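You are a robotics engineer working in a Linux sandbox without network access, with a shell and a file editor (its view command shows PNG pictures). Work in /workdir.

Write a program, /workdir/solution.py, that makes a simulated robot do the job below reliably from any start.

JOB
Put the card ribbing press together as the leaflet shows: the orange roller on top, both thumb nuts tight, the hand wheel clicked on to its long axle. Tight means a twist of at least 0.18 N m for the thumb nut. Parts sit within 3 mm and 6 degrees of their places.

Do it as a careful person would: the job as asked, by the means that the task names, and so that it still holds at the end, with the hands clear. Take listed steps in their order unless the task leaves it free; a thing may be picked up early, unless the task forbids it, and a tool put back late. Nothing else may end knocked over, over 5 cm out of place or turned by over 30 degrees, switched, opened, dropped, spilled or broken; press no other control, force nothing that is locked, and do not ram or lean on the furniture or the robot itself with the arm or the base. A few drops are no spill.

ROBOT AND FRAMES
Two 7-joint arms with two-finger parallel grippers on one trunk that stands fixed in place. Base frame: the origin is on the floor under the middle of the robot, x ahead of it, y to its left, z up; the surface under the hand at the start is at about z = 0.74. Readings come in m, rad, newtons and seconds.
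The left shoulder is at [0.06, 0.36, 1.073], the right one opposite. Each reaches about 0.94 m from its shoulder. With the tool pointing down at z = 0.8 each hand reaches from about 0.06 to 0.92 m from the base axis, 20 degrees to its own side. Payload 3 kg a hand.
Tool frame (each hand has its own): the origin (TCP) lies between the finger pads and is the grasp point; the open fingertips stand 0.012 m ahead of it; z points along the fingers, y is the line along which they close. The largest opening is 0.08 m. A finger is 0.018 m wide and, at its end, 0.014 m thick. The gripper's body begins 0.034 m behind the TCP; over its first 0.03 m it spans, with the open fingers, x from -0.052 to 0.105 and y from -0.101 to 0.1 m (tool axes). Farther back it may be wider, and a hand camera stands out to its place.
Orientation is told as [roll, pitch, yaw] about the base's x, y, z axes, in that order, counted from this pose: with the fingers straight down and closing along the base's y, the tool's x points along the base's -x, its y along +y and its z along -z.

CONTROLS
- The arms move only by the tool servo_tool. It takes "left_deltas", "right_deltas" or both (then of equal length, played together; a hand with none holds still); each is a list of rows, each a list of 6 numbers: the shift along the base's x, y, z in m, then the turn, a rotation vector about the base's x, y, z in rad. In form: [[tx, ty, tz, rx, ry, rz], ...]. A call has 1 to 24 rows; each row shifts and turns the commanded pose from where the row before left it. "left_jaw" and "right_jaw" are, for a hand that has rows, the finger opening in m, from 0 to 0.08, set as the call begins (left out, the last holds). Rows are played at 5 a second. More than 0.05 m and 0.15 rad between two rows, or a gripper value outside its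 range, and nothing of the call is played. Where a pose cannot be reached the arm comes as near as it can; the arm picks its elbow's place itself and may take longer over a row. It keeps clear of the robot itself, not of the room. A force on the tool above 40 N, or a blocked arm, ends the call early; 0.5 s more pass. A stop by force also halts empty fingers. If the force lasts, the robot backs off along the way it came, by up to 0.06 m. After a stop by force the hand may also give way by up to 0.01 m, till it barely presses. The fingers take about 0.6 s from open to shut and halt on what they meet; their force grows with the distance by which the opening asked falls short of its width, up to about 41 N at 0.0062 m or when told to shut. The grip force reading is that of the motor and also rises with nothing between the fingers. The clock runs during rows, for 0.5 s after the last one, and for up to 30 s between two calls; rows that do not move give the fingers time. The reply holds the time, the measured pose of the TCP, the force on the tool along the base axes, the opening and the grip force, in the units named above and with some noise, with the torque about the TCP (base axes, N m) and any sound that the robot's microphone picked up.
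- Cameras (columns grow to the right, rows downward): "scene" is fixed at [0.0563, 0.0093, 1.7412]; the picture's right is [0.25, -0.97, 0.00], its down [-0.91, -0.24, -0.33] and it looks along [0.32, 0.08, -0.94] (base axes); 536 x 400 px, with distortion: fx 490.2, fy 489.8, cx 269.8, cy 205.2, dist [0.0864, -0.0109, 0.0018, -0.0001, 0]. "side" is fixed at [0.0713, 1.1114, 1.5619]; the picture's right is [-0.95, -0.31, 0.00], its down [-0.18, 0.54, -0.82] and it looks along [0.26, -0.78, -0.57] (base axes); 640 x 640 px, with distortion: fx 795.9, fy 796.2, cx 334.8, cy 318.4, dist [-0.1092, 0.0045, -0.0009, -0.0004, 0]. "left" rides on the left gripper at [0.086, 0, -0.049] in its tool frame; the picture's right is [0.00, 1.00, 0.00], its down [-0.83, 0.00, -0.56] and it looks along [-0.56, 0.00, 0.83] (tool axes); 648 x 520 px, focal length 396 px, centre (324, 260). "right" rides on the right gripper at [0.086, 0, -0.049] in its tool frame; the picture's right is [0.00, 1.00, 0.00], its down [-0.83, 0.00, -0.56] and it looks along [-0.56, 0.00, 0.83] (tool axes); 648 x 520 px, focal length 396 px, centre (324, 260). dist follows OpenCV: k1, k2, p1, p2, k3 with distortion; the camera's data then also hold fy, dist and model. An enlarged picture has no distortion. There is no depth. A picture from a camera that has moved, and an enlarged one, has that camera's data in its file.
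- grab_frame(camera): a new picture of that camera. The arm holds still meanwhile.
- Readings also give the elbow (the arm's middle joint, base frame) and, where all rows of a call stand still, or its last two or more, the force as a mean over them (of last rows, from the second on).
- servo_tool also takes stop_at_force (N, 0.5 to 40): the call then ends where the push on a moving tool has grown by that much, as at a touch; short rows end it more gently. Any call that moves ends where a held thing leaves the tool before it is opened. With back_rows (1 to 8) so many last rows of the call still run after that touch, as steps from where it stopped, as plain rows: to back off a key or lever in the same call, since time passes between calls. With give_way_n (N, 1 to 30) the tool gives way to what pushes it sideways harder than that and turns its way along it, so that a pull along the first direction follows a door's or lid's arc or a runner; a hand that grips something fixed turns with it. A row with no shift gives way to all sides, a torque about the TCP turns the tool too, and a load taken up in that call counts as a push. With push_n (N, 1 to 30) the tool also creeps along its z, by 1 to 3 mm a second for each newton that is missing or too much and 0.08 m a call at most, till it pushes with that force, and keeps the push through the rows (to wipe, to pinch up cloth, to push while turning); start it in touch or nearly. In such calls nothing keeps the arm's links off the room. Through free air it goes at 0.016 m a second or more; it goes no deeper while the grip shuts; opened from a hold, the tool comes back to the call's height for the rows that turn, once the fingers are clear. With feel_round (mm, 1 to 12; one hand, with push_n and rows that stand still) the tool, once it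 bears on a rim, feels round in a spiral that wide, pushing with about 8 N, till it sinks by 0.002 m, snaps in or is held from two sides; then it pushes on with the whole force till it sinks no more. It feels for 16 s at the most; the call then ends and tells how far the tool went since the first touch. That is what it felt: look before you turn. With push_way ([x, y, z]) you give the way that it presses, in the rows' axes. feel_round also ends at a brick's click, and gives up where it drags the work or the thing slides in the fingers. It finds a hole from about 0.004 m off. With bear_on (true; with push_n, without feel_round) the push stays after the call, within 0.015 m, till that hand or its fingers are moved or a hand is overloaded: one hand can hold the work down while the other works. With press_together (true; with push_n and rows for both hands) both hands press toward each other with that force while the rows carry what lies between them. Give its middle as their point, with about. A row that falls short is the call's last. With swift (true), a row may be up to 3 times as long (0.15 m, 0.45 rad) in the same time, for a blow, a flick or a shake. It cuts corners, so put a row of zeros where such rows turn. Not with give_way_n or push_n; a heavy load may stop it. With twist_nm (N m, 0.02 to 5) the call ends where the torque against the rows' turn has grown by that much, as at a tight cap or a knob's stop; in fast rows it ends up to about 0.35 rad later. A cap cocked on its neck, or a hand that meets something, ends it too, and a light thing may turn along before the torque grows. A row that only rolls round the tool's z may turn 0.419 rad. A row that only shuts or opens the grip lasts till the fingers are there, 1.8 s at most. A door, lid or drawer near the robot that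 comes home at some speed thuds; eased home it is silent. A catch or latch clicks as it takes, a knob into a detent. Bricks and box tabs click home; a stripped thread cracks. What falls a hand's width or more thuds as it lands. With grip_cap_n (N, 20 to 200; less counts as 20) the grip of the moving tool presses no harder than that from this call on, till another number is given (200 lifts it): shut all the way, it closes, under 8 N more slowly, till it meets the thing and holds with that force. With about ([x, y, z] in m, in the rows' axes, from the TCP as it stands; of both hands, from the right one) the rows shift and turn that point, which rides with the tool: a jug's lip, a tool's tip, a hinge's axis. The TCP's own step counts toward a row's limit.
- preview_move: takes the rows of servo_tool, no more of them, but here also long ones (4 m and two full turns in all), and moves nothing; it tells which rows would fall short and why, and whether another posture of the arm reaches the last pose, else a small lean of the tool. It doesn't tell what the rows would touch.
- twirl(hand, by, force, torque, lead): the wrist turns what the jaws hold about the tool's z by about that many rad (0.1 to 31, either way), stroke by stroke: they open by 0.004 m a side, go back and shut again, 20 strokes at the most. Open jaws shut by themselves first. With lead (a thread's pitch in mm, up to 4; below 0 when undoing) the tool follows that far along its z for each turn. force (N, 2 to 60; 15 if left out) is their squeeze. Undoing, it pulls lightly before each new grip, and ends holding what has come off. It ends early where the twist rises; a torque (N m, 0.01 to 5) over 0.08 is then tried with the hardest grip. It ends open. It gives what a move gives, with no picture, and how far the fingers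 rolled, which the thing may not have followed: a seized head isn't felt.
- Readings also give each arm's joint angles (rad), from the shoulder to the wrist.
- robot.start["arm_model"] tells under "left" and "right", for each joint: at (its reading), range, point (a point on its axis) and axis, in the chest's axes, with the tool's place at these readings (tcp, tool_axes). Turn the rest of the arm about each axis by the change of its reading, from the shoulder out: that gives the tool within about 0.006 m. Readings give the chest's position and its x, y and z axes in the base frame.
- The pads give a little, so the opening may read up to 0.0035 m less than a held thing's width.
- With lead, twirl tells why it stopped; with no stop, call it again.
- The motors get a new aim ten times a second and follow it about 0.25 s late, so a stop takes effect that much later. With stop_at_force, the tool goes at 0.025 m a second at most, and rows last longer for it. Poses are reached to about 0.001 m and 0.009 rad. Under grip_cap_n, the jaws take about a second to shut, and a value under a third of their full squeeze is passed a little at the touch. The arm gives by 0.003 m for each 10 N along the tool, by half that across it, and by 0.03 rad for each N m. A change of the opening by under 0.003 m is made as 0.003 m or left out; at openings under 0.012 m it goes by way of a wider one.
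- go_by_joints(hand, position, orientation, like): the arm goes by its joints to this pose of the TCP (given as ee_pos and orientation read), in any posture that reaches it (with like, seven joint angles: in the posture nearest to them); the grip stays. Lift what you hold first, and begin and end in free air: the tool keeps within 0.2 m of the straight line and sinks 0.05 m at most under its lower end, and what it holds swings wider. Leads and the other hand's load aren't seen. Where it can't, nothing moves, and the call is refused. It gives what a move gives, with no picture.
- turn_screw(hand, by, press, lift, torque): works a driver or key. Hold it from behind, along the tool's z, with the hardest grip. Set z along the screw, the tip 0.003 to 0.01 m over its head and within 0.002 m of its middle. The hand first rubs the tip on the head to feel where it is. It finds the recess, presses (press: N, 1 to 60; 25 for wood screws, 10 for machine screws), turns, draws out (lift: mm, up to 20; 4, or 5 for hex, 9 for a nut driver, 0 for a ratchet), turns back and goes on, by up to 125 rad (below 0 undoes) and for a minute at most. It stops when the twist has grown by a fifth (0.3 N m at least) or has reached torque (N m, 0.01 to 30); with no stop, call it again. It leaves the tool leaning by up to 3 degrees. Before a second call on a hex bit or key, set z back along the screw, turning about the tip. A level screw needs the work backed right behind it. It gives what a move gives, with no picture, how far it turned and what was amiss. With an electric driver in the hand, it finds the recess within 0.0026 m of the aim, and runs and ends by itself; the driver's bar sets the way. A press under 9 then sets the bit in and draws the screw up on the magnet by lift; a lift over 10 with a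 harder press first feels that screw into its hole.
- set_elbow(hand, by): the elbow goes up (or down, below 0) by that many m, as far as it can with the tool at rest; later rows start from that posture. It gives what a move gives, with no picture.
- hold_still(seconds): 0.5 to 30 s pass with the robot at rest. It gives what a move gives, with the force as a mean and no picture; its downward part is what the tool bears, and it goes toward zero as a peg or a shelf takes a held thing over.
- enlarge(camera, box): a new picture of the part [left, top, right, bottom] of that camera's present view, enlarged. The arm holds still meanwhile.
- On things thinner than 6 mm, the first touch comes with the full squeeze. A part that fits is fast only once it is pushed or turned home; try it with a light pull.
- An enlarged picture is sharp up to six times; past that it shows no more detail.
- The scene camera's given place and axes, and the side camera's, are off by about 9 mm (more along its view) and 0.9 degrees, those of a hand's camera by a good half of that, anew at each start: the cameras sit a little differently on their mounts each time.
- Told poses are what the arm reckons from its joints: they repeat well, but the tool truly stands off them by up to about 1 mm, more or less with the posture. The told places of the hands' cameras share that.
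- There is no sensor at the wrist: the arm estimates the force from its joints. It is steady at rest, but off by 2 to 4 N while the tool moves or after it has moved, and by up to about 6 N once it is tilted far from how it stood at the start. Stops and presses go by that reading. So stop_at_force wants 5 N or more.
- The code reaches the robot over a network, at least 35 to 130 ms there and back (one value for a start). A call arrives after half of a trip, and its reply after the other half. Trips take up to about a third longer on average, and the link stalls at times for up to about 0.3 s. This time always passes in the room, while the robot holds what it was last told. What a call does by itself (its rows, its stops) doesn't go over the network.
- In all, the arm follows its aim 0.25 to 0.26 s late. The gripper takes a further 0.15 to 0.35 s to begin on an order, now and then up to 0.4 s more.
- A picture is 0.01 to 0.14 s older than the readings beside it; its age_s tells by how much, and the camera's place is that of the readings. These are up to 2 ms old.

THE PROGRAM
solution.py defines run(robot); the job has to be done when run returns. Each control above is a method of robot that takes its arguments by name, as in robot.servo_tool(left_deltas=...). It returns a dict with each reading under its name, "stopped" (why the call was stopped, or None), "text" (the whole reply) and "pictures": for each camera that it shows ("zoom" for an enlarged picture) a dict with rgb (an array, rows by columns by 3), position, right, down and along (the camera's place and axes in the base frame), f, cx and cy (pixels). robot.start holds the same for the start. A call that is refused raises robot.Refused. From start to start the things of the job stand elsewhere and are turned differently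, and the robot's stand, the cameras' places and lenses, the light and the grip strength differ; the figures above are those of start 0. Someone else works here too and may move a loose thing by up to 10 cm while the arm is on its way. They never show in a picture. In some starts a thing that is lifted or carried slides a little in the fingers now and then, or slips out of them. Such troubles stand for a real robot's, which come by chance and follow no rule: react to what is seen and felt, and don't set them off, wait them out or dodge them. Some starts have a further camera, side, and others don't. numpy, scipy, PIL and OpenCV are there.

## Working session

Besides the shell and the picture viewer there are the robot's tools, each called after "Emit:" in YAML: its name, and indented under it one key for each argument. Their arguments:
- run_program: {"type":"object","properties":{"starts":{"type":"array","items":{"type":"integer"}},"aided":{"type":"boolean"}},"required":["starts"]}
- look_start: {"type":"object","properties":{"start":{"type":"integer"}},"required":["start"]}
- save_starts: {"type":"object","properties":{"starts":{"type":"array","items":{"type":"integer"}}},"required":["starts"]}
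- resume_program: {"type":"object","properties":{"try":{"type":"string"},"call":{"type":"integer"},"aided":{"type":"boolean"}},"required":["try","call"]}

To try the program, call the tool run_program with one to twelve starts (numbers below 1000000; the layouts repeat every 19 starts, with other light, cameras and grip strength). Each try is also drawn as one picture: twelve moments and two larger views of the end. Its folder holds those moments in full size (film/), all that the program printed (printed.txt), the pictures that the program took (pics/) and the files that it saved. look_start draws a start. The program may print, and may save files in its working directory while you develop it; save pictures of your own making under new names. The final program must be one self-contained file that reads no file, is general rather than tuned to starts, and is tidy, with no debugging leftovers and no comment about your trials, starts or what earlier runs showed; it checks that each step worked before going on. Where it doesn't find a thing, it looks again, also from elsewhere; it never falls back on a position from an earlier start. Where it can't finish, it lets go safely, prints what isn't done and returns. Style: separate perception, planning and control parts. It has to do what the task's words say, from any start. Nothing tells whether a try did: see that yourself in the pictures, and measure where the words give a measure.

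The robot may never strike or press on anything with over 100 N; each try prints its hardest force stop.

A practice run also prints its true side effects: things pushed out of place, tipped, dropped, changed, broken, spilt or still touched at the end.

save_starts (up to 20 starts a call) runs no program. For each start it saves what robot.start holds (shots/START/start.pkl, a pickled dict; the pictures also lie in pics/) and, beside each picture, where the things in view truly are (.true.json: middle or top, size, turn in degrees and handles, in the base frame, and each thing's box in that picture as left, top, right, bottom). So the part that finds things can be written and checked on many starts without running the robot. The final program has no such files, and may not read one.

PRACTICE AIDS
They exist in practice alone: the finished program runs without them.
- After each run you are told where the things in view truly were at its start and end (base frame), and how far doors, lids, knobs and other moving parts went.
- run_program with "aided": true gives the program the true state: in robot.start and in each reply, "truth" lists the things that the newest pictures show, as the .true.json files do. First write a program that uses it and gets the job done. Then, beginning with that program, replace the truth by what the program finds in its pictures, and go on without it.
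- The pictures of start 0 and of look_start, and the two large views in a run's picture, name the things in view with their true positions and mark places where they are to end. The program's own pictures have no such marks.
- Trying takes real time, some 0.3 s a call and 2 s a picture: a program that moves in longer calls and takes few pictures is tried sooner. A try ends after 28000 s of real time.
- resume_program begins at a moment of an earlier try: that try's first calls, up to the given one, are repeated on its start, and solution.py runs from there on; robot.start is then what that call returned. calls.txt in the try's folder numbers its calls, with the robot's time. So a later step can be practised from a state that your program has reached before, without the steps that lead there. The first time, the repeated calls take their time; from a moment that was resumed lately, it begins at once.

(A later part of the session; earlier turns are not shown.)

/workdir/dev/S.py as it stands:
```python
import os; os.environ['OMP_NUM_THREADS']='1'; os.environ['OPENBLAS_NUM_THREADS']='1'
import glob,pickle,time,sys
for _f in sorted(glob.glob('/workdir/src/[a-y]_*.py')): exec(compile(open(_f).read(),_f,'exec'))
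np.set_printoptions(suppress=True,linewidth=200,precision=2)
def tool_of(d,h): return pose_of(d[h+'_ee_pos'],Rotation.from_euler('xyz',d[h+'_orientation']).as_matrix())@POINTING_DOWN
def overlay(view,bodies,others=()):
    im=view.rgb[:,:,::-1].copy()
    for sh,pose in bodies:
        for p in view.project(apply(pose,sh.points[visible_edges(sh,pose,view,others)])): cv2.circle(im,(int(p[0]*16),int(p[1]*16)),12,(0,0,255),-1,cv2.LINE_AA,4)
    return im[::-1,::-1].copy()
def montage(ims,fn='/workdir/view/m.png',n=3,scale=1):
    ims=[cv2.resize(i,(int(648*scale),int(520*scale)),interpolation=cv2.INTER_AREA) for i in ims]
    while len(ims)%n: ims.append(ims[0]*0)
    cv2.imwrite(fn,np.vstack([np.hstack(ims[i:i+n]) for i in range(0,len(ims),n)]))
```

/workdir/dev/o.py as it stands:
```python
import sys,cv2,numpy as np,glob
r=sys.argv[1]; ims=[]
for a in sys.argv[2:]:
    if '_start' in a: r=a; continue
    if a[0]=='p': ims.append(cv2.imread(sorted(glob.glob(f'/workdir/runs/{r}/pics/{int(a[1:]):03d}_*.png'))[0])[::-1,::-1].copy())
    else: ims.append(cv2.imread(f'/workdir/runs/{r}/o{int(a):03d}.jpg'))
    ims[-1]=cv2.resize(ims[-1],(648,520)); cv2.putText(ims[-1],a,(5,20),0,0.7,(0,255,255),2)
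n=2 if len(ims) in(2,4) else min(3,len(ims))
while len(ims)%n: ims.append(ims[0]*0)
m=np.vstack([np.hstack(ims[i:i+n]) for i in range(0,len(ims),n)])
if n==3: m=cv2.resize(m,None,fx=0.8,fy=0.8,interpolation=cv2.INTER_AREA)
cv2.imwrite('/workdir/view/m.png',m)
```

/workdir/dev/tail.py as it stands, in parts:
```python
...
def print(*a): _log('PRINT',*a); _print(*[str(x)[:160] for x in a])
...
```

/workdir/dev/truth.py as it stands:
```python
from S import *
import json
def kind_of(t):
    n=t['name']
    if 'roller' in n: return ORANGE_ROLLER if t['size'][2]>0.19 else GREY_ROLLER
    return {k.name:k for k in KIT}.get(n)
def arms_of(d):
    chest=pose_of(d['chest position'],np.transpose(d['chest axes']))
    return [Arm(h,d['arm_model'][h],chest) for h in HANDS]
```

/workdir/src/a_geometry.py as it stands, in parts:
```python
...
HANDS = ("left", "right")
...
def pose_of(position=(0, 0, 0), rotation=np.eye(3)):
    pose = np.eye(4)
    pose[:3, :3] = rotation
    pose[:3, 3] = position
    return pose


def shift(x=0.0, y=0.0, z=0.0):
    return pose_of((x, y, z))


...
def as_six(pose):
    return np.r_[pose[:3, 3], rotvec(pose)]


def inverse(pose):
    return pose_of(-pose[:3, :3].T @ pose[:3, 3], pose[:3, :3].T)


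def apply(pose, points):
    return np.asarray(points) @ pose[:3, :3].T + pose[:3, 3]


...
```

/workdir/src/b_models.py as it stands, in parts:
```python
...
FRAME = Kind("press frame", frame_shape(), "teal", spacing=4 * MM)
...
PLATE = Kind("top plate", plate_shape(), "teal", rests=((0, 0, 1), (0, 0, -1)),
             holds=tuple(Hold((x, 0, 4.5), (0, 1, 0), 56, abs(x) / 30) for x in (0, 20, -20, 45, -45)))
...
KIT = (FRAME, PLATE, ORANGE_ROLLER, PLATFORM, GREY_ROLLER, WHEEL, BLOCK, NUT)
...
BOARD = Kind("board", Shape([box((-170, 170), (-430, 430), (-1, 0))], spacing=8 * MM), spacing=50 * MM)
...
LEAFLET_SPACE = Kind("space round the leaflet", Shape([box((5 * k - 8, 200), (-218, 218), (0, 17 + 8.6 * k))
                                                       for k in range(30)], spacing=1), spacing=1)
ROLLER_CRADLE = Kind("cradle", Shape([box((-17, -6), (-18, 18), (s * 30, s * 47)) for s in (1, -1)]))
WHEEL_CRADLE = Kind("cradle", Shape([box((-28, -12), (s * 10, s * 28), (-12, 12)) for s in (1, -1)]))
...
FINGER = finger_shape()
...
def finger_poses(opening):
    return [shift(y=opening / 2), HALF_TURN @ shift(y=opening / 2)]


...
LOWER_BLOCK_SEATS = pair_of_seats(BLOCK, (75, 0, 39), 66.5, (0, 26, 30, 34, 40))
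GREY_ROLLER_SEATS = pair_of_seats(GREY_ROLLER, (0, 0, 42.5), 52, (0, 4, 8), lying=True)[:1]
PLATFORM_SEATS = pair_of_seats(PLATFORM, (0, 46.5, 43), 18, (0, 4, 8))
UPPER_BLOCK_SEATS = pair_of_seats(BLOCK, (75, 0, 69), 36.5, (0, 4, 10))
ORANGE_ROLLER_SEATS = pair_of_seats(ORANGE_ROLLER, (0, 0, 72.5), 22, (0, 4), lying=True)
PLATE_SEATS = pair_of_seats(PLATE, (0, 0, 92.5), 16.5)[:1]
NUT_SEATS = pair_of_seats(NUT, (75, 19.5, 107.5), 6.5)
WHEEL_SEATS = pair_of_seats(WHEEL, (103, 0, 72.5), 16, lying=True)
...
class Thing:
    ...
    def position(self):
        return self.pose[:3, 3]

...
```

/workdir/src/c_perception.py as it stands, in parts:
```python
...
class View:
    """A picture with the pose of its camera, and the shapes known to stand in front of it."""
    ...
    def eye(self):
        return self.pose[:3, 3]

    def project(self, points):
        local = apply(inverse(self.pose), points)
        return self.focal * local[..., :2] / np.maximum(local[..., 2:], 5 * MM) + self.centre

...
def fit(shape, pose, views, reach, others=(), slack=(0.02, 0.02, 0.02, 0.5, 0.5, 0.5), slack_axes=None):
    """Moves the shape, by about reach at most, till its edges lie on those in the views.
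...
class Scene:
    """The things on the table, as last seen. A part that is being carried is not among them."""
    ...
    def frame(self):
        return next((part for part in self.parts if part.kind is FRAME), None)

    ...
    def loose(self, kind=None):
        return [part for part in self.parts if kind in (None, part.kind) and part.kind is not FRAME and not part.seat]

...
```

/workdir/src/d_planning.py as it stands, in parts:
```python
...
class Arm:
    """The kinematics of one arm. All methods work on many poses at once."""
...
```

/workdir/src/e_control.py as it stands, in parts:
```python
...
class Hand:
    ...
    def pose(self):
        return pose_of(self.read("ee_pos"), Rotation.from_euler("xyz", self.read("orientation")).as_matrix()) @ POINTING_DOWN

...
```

View /workdir/view/m.png

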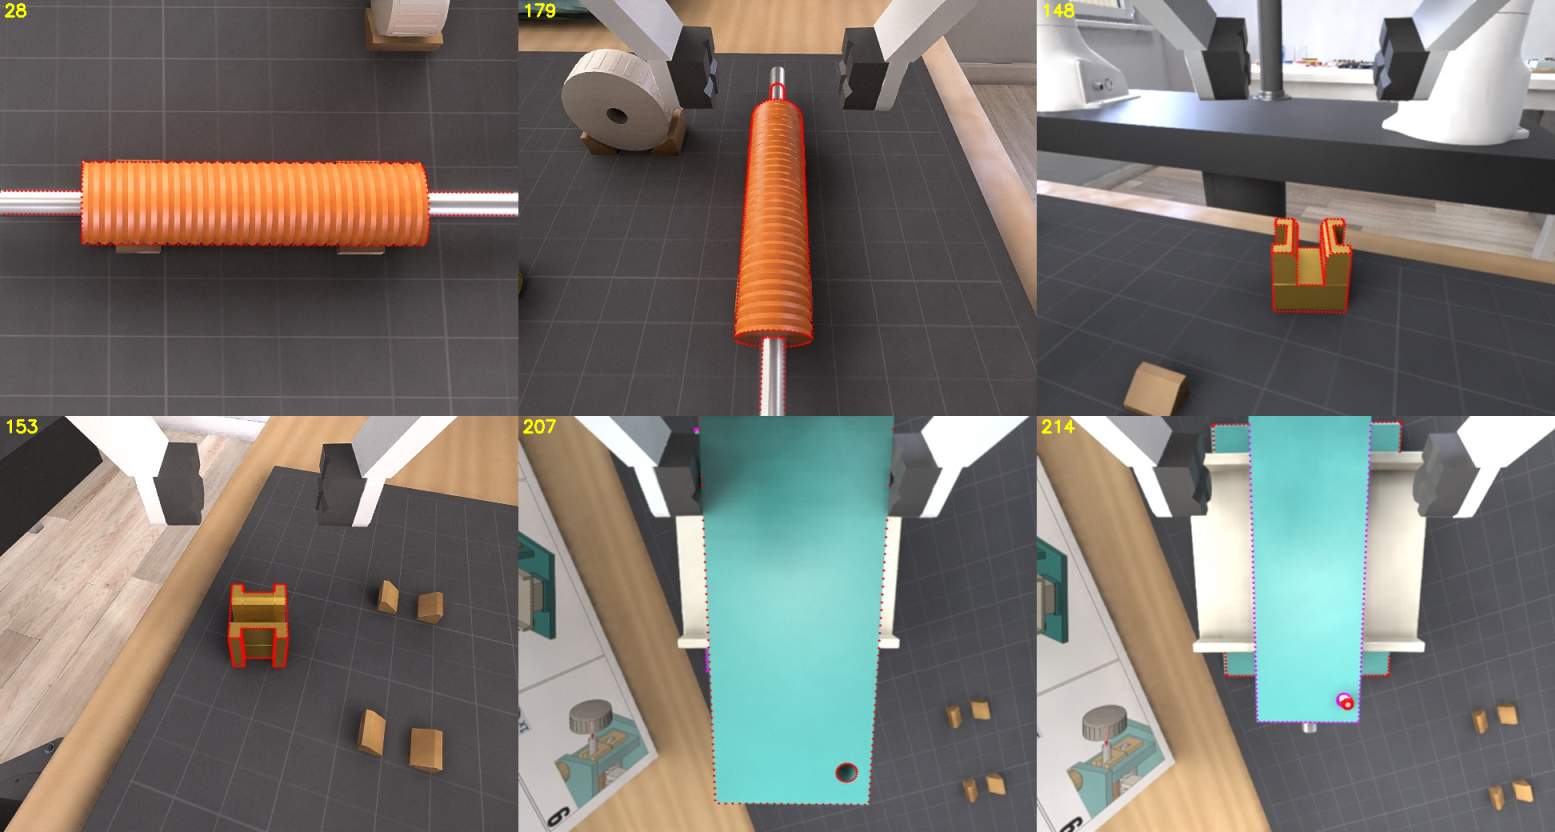

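```bash
cd /workdir; sed -i 's/{int(a\[1:\]):03d}_/{int(a[1:])+1:03d}_/' dev/o.py; cat > dev/R.py <<'E'
from truth import *
SEATS=LOWER_BLOCK_SEATS+GREY_ROLLER_SEATS+PLATFORM_SEATS+UPPER_BLOCK_SEATS+ORANGE_ROLLER_SEATS+PLATE_SEATS+NUT_SEATS+WHEEL_SEATS
KINDS=list(KIT)+[BOARD,LEAFLET_SPACE,ROLLER_CRADLE,WHEEL_CRADLE]
def un(t): return Thing(KINDS[t[0]],np.array(t[1]),None if t[2] is None else SEATS[t[2]])
class Run:
    def __init__(s,name):
        s.name=name; s.L=pickle.load(open(f'/workdir/runs/{name}/log.pkl','rb')); s.V={v['call']:v for v in s.L['views']}
        fs=[f for f in sorted(glob.glob(f'/workdir/runs/{name}/pics/*.png'),key=lambda f:int(os.path.basename(f).split('_')[0]))]
        cs=[i+1 for i,c in enumerate(s.L['calls']) if c[3]]; s.files=dict(zip(cs[::-1],fs[::-1]))
        s.arms=[Arm(h,s.L['model'][h],shift(z=1.073)) for h in HANDS]
    def pic(s,c): return dict(s.L['calls'][c-1][3][0],rgb=cv2.imread(s.files[c])[:,:,::-1].copy())
    def view(s,c):
        v=s.V[c]; return View(s.pic(c),v['pose'],[(FINGER,v['tool']@p) for p in finger_poses(v['opening'])])
    def state(s,c): return [x for x in s.L['states'] if x['call']==c][-1]
    def scene(s,c):
        b,fx,ps=s.state(c)['scene']; sc=Scene(np.array(b),np.eye(4)); sc.fixtures=[un(t) for t in fx]; sc.parts=[un(t) for t in ps]; return sc
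    def load(s,c):
        l=s.state(c)['hands'][HANDS.index(s.V[c]['hand'])][1]; return l and un(l)
    def truth(s,c): return s.L['calls'][c-1][2].get('truth')
E
cat > /tmp/a.py <<'E'
import sys; sys.path.insert(0,'/workdir/dev')
from R import *
r=Run('007_start3'); v=r.view(214); sc=r.scene(214)
im=overlay(v,[(PLATE.shape,sc.frame.pose@PLATE_SEATS[0].pose)])
v2=r.view(198); p=r.scene(200).loose(PLATE)[0]
im2=overlay(v2,[(PLATE.shape,pose_of((*p.position[:2],0.756),p.pose[:3,:3]))])
cv2.imwrite('view/m.png',np.hstack([cv2.resize(im[200:460,220:480],None,fx=3,fy=3),cv2.resize(im2,None,fx=1.5,fy=1.5)]))
E
python /tmp/a.py
```

```text
(no output)
```

View /workdir/view/m.png

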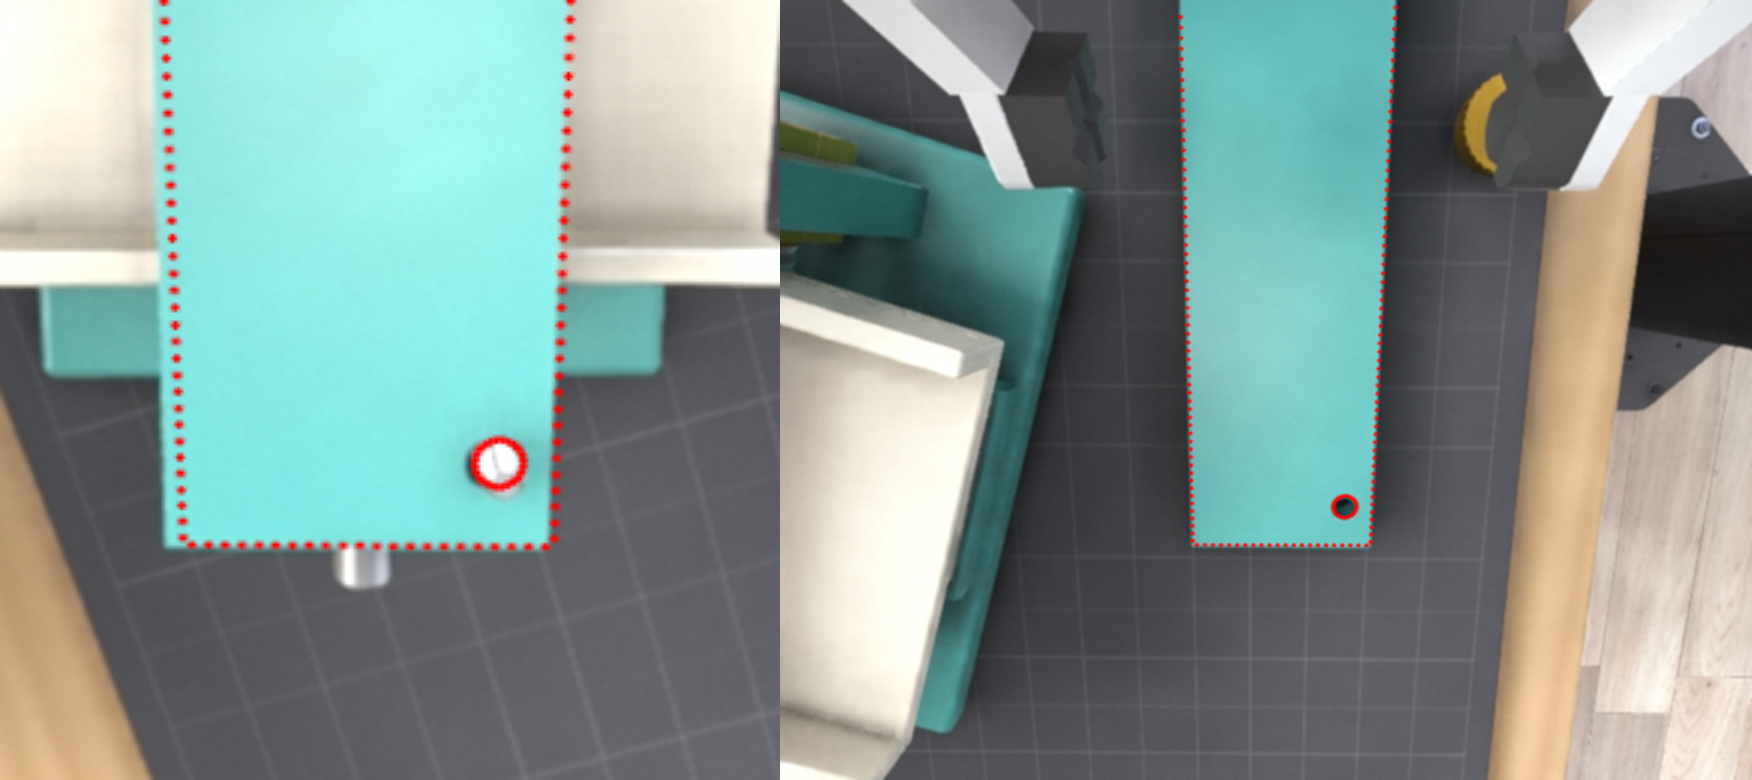

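```bash
cd /workdir; cat > /tmp/a.py <<'E'
import sys; sys.path.insert(0,'/workdir/dev')
from R import *
r=Run('007_start3')
for c,v in r.V.items():
    p=r.L['calls'][c-1][3][0]
    if v['hand']=='left' and (c>190 and c<222 or c<60 and c>36): print(c,apply(inverse(v['tool']),p['position'])*1000,p.get('age_s'),p['f'],p['cx'])
print([t for t in r.truth(214) if 'plate' in t['name'] or 'frame' in t['name']])
for c in (209,211,212,213): print(r.L['calls'][c-1][2]['text'][:700],'\n')
E
python /tmp/a.py
```

```text
38 [ 85.45  -0.96 -48.73] 0.025 396.2 324.0
40 [ 85.77  -1.26 -48.6 ] 0.015 1074.2 385.0
44 [ 85.52  -1.38 -48.77] 0.024 396.2 324.0
46 [ 85.87  -0.96 -48.51] 0.034 396.2 324.0
48 [ 86.07  -1.35 -48.77] 0.044 396.2 324.0
52 [ 86.03  -1.05 -48.68] 0.027 396.2 324.0
54 [ 87.21   0.08 -48.65] 0.033 396.2 324.0
56 [ 87.04  -0.33 -48.48] 0.046 1073.1 374.1
58 [ 86.75   0.31 -48.42] 0.033 396.2 324.0
198 [ 84.79  -0.38 -49.45] 0.036 396.2 324.0
200 [ 84.97  -0.28 -49.62] 0.026 396.2 324.0
204 [ 84.76  -0.11 -49.32] 0.039 396.2 324.0
207 [ 84.86   0.43 -49.32] 0.032 396.2 324.0
210 [ 84.64   0.14 -49.26] 0.038 396.2 324.0
214 [ 84.85  -0.29 -49.34] 0.034 396.2 324.0
218 [ 86.16  -1.11 -48.43] 0.04 396.2 324.0
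219 [ 86.18  -1.31 -48.53] 0.03 2368.1 1788.4
220 [ 86.25  -1.31 -48.41] 0.02 2368.1 1190.7
221 [ 86.28  -1.31 -48.51] 0.036 950.9 777.6
[{'name': 'press frame', 'centre': [0.636, 0.051, 0.802], 'size': [0.19, 0.136, 0.107], 'yaw': 73.0, 'tilt': 0, 'foot_top_z': [0.748, 0.855]}, {'name': 'top plate', 'centre': [0.636, 0.051, 0.84], 'size': [0.176, 0.056, 0.016], 'yaw': -108.0, 'tilt': 0, 'foot_top_z': [0.833, 0.848]}]
time: 368.3
left_ee_pos: [0.6289, 0.0272, 0.8758]
left_orientation: [0.003, 0.778, -1.867]
left_wrist_force: [1.1, 0.1, -2.0]
left_ft_torque: [-0.06, 0.09, -0.07]
left_opening: 0.0558
left_grasp_force: 31.0
left_joint angles: [0.168, 0.958, 0.791, 1.435, -1.241, 1.663, -0.646]
left_elbow: [0.338, 0.2538, 1.207]
right_ee_pos: [0.2703, -0.7194, 1.0795]
right_orientation: [0.0, 0.003, -1.003]
right_wrist_force: [0.3, -0.3, 0.8]
right_ft_torque: [0.06, 0.0, -0.04]
right_opening: 0.0386
right_grasp_force: 0.0
right_joint angles: [-0.689, -0.426, -0.326, 2.464, -0.148, 1.093, 0.086]
right_elbow: [-0.0031, -0.3421, 1.3929]
left joints allow a turn about the tool's z of: [2.967, -2.793]
chest positi 

time: 372.9
left_ee_pos: [0.6286, 0.0271, 0.851]
left_orientation: [0.005, 0.782, -1.879]
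left_wrist_force: [0.9, 0.1, -0.2]
left_ft_torque: [-0.17, 0.2, 0.08]
left_opening: 0.0558
left_grasp_force: 30.9
left_joint angles: [0.182, 0.99, 0.766, 1.436, -1.26, 1.632, -0.63]
left_elbow: [0.342, 0.2499, 1.197]
right_ee_pos: [0.2702, -0.7194, 1.0795]
right_orientation: [0.0, 0.003, -1.003]
right_wrist_force: [-0.2, -0.5, 0.9]
right_ft_torque: [0.09, -0.09, -0.04]
right_opening: 0.0386
right_grasp_force: 0.1
right_joint angles: [-0.689, -0.426, -0.326, 2.464, -0.148, 1.093, 0.086]
right_elbow: [-0.0031, -0.3421, 1.3929]
left joints allow a turn about the tool's z of: [2.967, -2.793]
chest position: 

time: 374.0
left_ee_pos: [0.6289, 0.0272, 0.851]
left_orientation: [0.005, 0.784, -1.88]
left_wrist_force: [1.3, 0.0, 1.8]
left_mean force: [1.21, 0.04, 1.07]
left_ft_torque: [-0.18, 0.16, -0.13]
left_opening: 0.0658
left_grasp_force: 0.0
left_joint angles: [0.182, 0.99, 0.764, 1.436, -1.26, 1.632, -0.63]
left_elbow: [0.342, 0.2499, 1.197]
right_ee_pos: [0.2703, -0.7194, 1.0795]
right_orientation: [0.0, 0.003, -1.003]
right_wrist_force: [-0.2, -0.6, 0.9]
right_mean force: [-0.2, -0.63, 0.96]
right_ft_torque: [0.1, -0.1, -0.04]
right_opening: 0.0386
right_grasp_force: 0.0
right_joint angles: [-0.689, -0.426, -0.326, 2.464, -0.148, 1.093, 0.086]
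right_elbow: [-0.0031, -0.3421, 1.3929]
left joi 

time: 376.0
left_ee_pos: [0.6293, 0.0271, 0.9111]
left_orientation: [0.005, 0.782, -1.879]
left_wrist_force: [0.3, 0.5, -1.0]
left_ft_torque: [0.04, 0.17, -0.11]
left_opening: 0.0658
left_grasp_force: 0.0
left_joint angles: [0.152, 0.901, 0.817, 1.447, -1.223, 1.691, -0.682]
left_elbow: [0.3309, 0.258, 1.2249]
right_ee_pos: [0.2703, -0.7193, 1.0795]
right_orientation: [0.0, 0.003, -1.003]
right_wrist_force: [-0.4, 0.1, 1.0]
right_ft_torque: [0.03, -0.12, 0.0]
right_opening: 0.0386
right_grasp_force: 0.1
right_joint angles: [-0.689, -0.426, -0.325, 2.464, -0.148, 1.093, 0.086]
right_elbow: [-0.0031, -0.3421, 1.3929]
left joints allow a turn about the tool's z of: [2.967, -2.793]
chest positio 
```

```bash
cd /workdir; cat > /tmp/a.py <<'E'
import sys; sys.path.insert(0,'/workdir/dev')
from R import *
r=Run('007_start3'); F=r.scene(195).frame.pose; print(F[:3,3]*1000, r.scene(214).frame.pose[:3,3]*1000)
B=[(FRAME.shape,F)]+[(s.kind.shape,F@s.pose) for s in PLATFORM_SEATS+PLATE_SEATS]
ims=[]
for c in (214,):
    v=r.view(c); ims.append(cv2.resize(overlay(v,B)[0:440,150:530],None,fx=2,fy=2))
for c in (236,238):
    v=r.view(c); im=overlay(v,B[-1:]); p=(v.size-v.project(F[:3,3]+[0,0,0.08])).astype(int); p=np.clip(p,110,v.size-110); print(p)
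    ims.append(cv2.resize(im[p[1]-110:p[1]+110,p[0]-110:p[0]+110],(880,880)))
    f=fit(PLATE.shape,B[-1][1],[v],0.003,(),(0.003,)*3+(0.03,)*3); print(f.match,as_six(inverse(B[-1][1])@f.pose)*1000)
cv2.imwrite('view/m.png',np.hstack([ims[0],ims[2]]))
E
python /tmp/a.py
```

```text
[635.77  50.66 748.21] [635.47  50.78 748.33]
[538 333]
0.6747726992805405 [ 1.32 -0.25 -0.06 -3.13  0.39 -8.97]
[247 317]
0.8746418039849464 [ -0.13   0.04  -0.25 -14.21  -3.11  -5.61]
```

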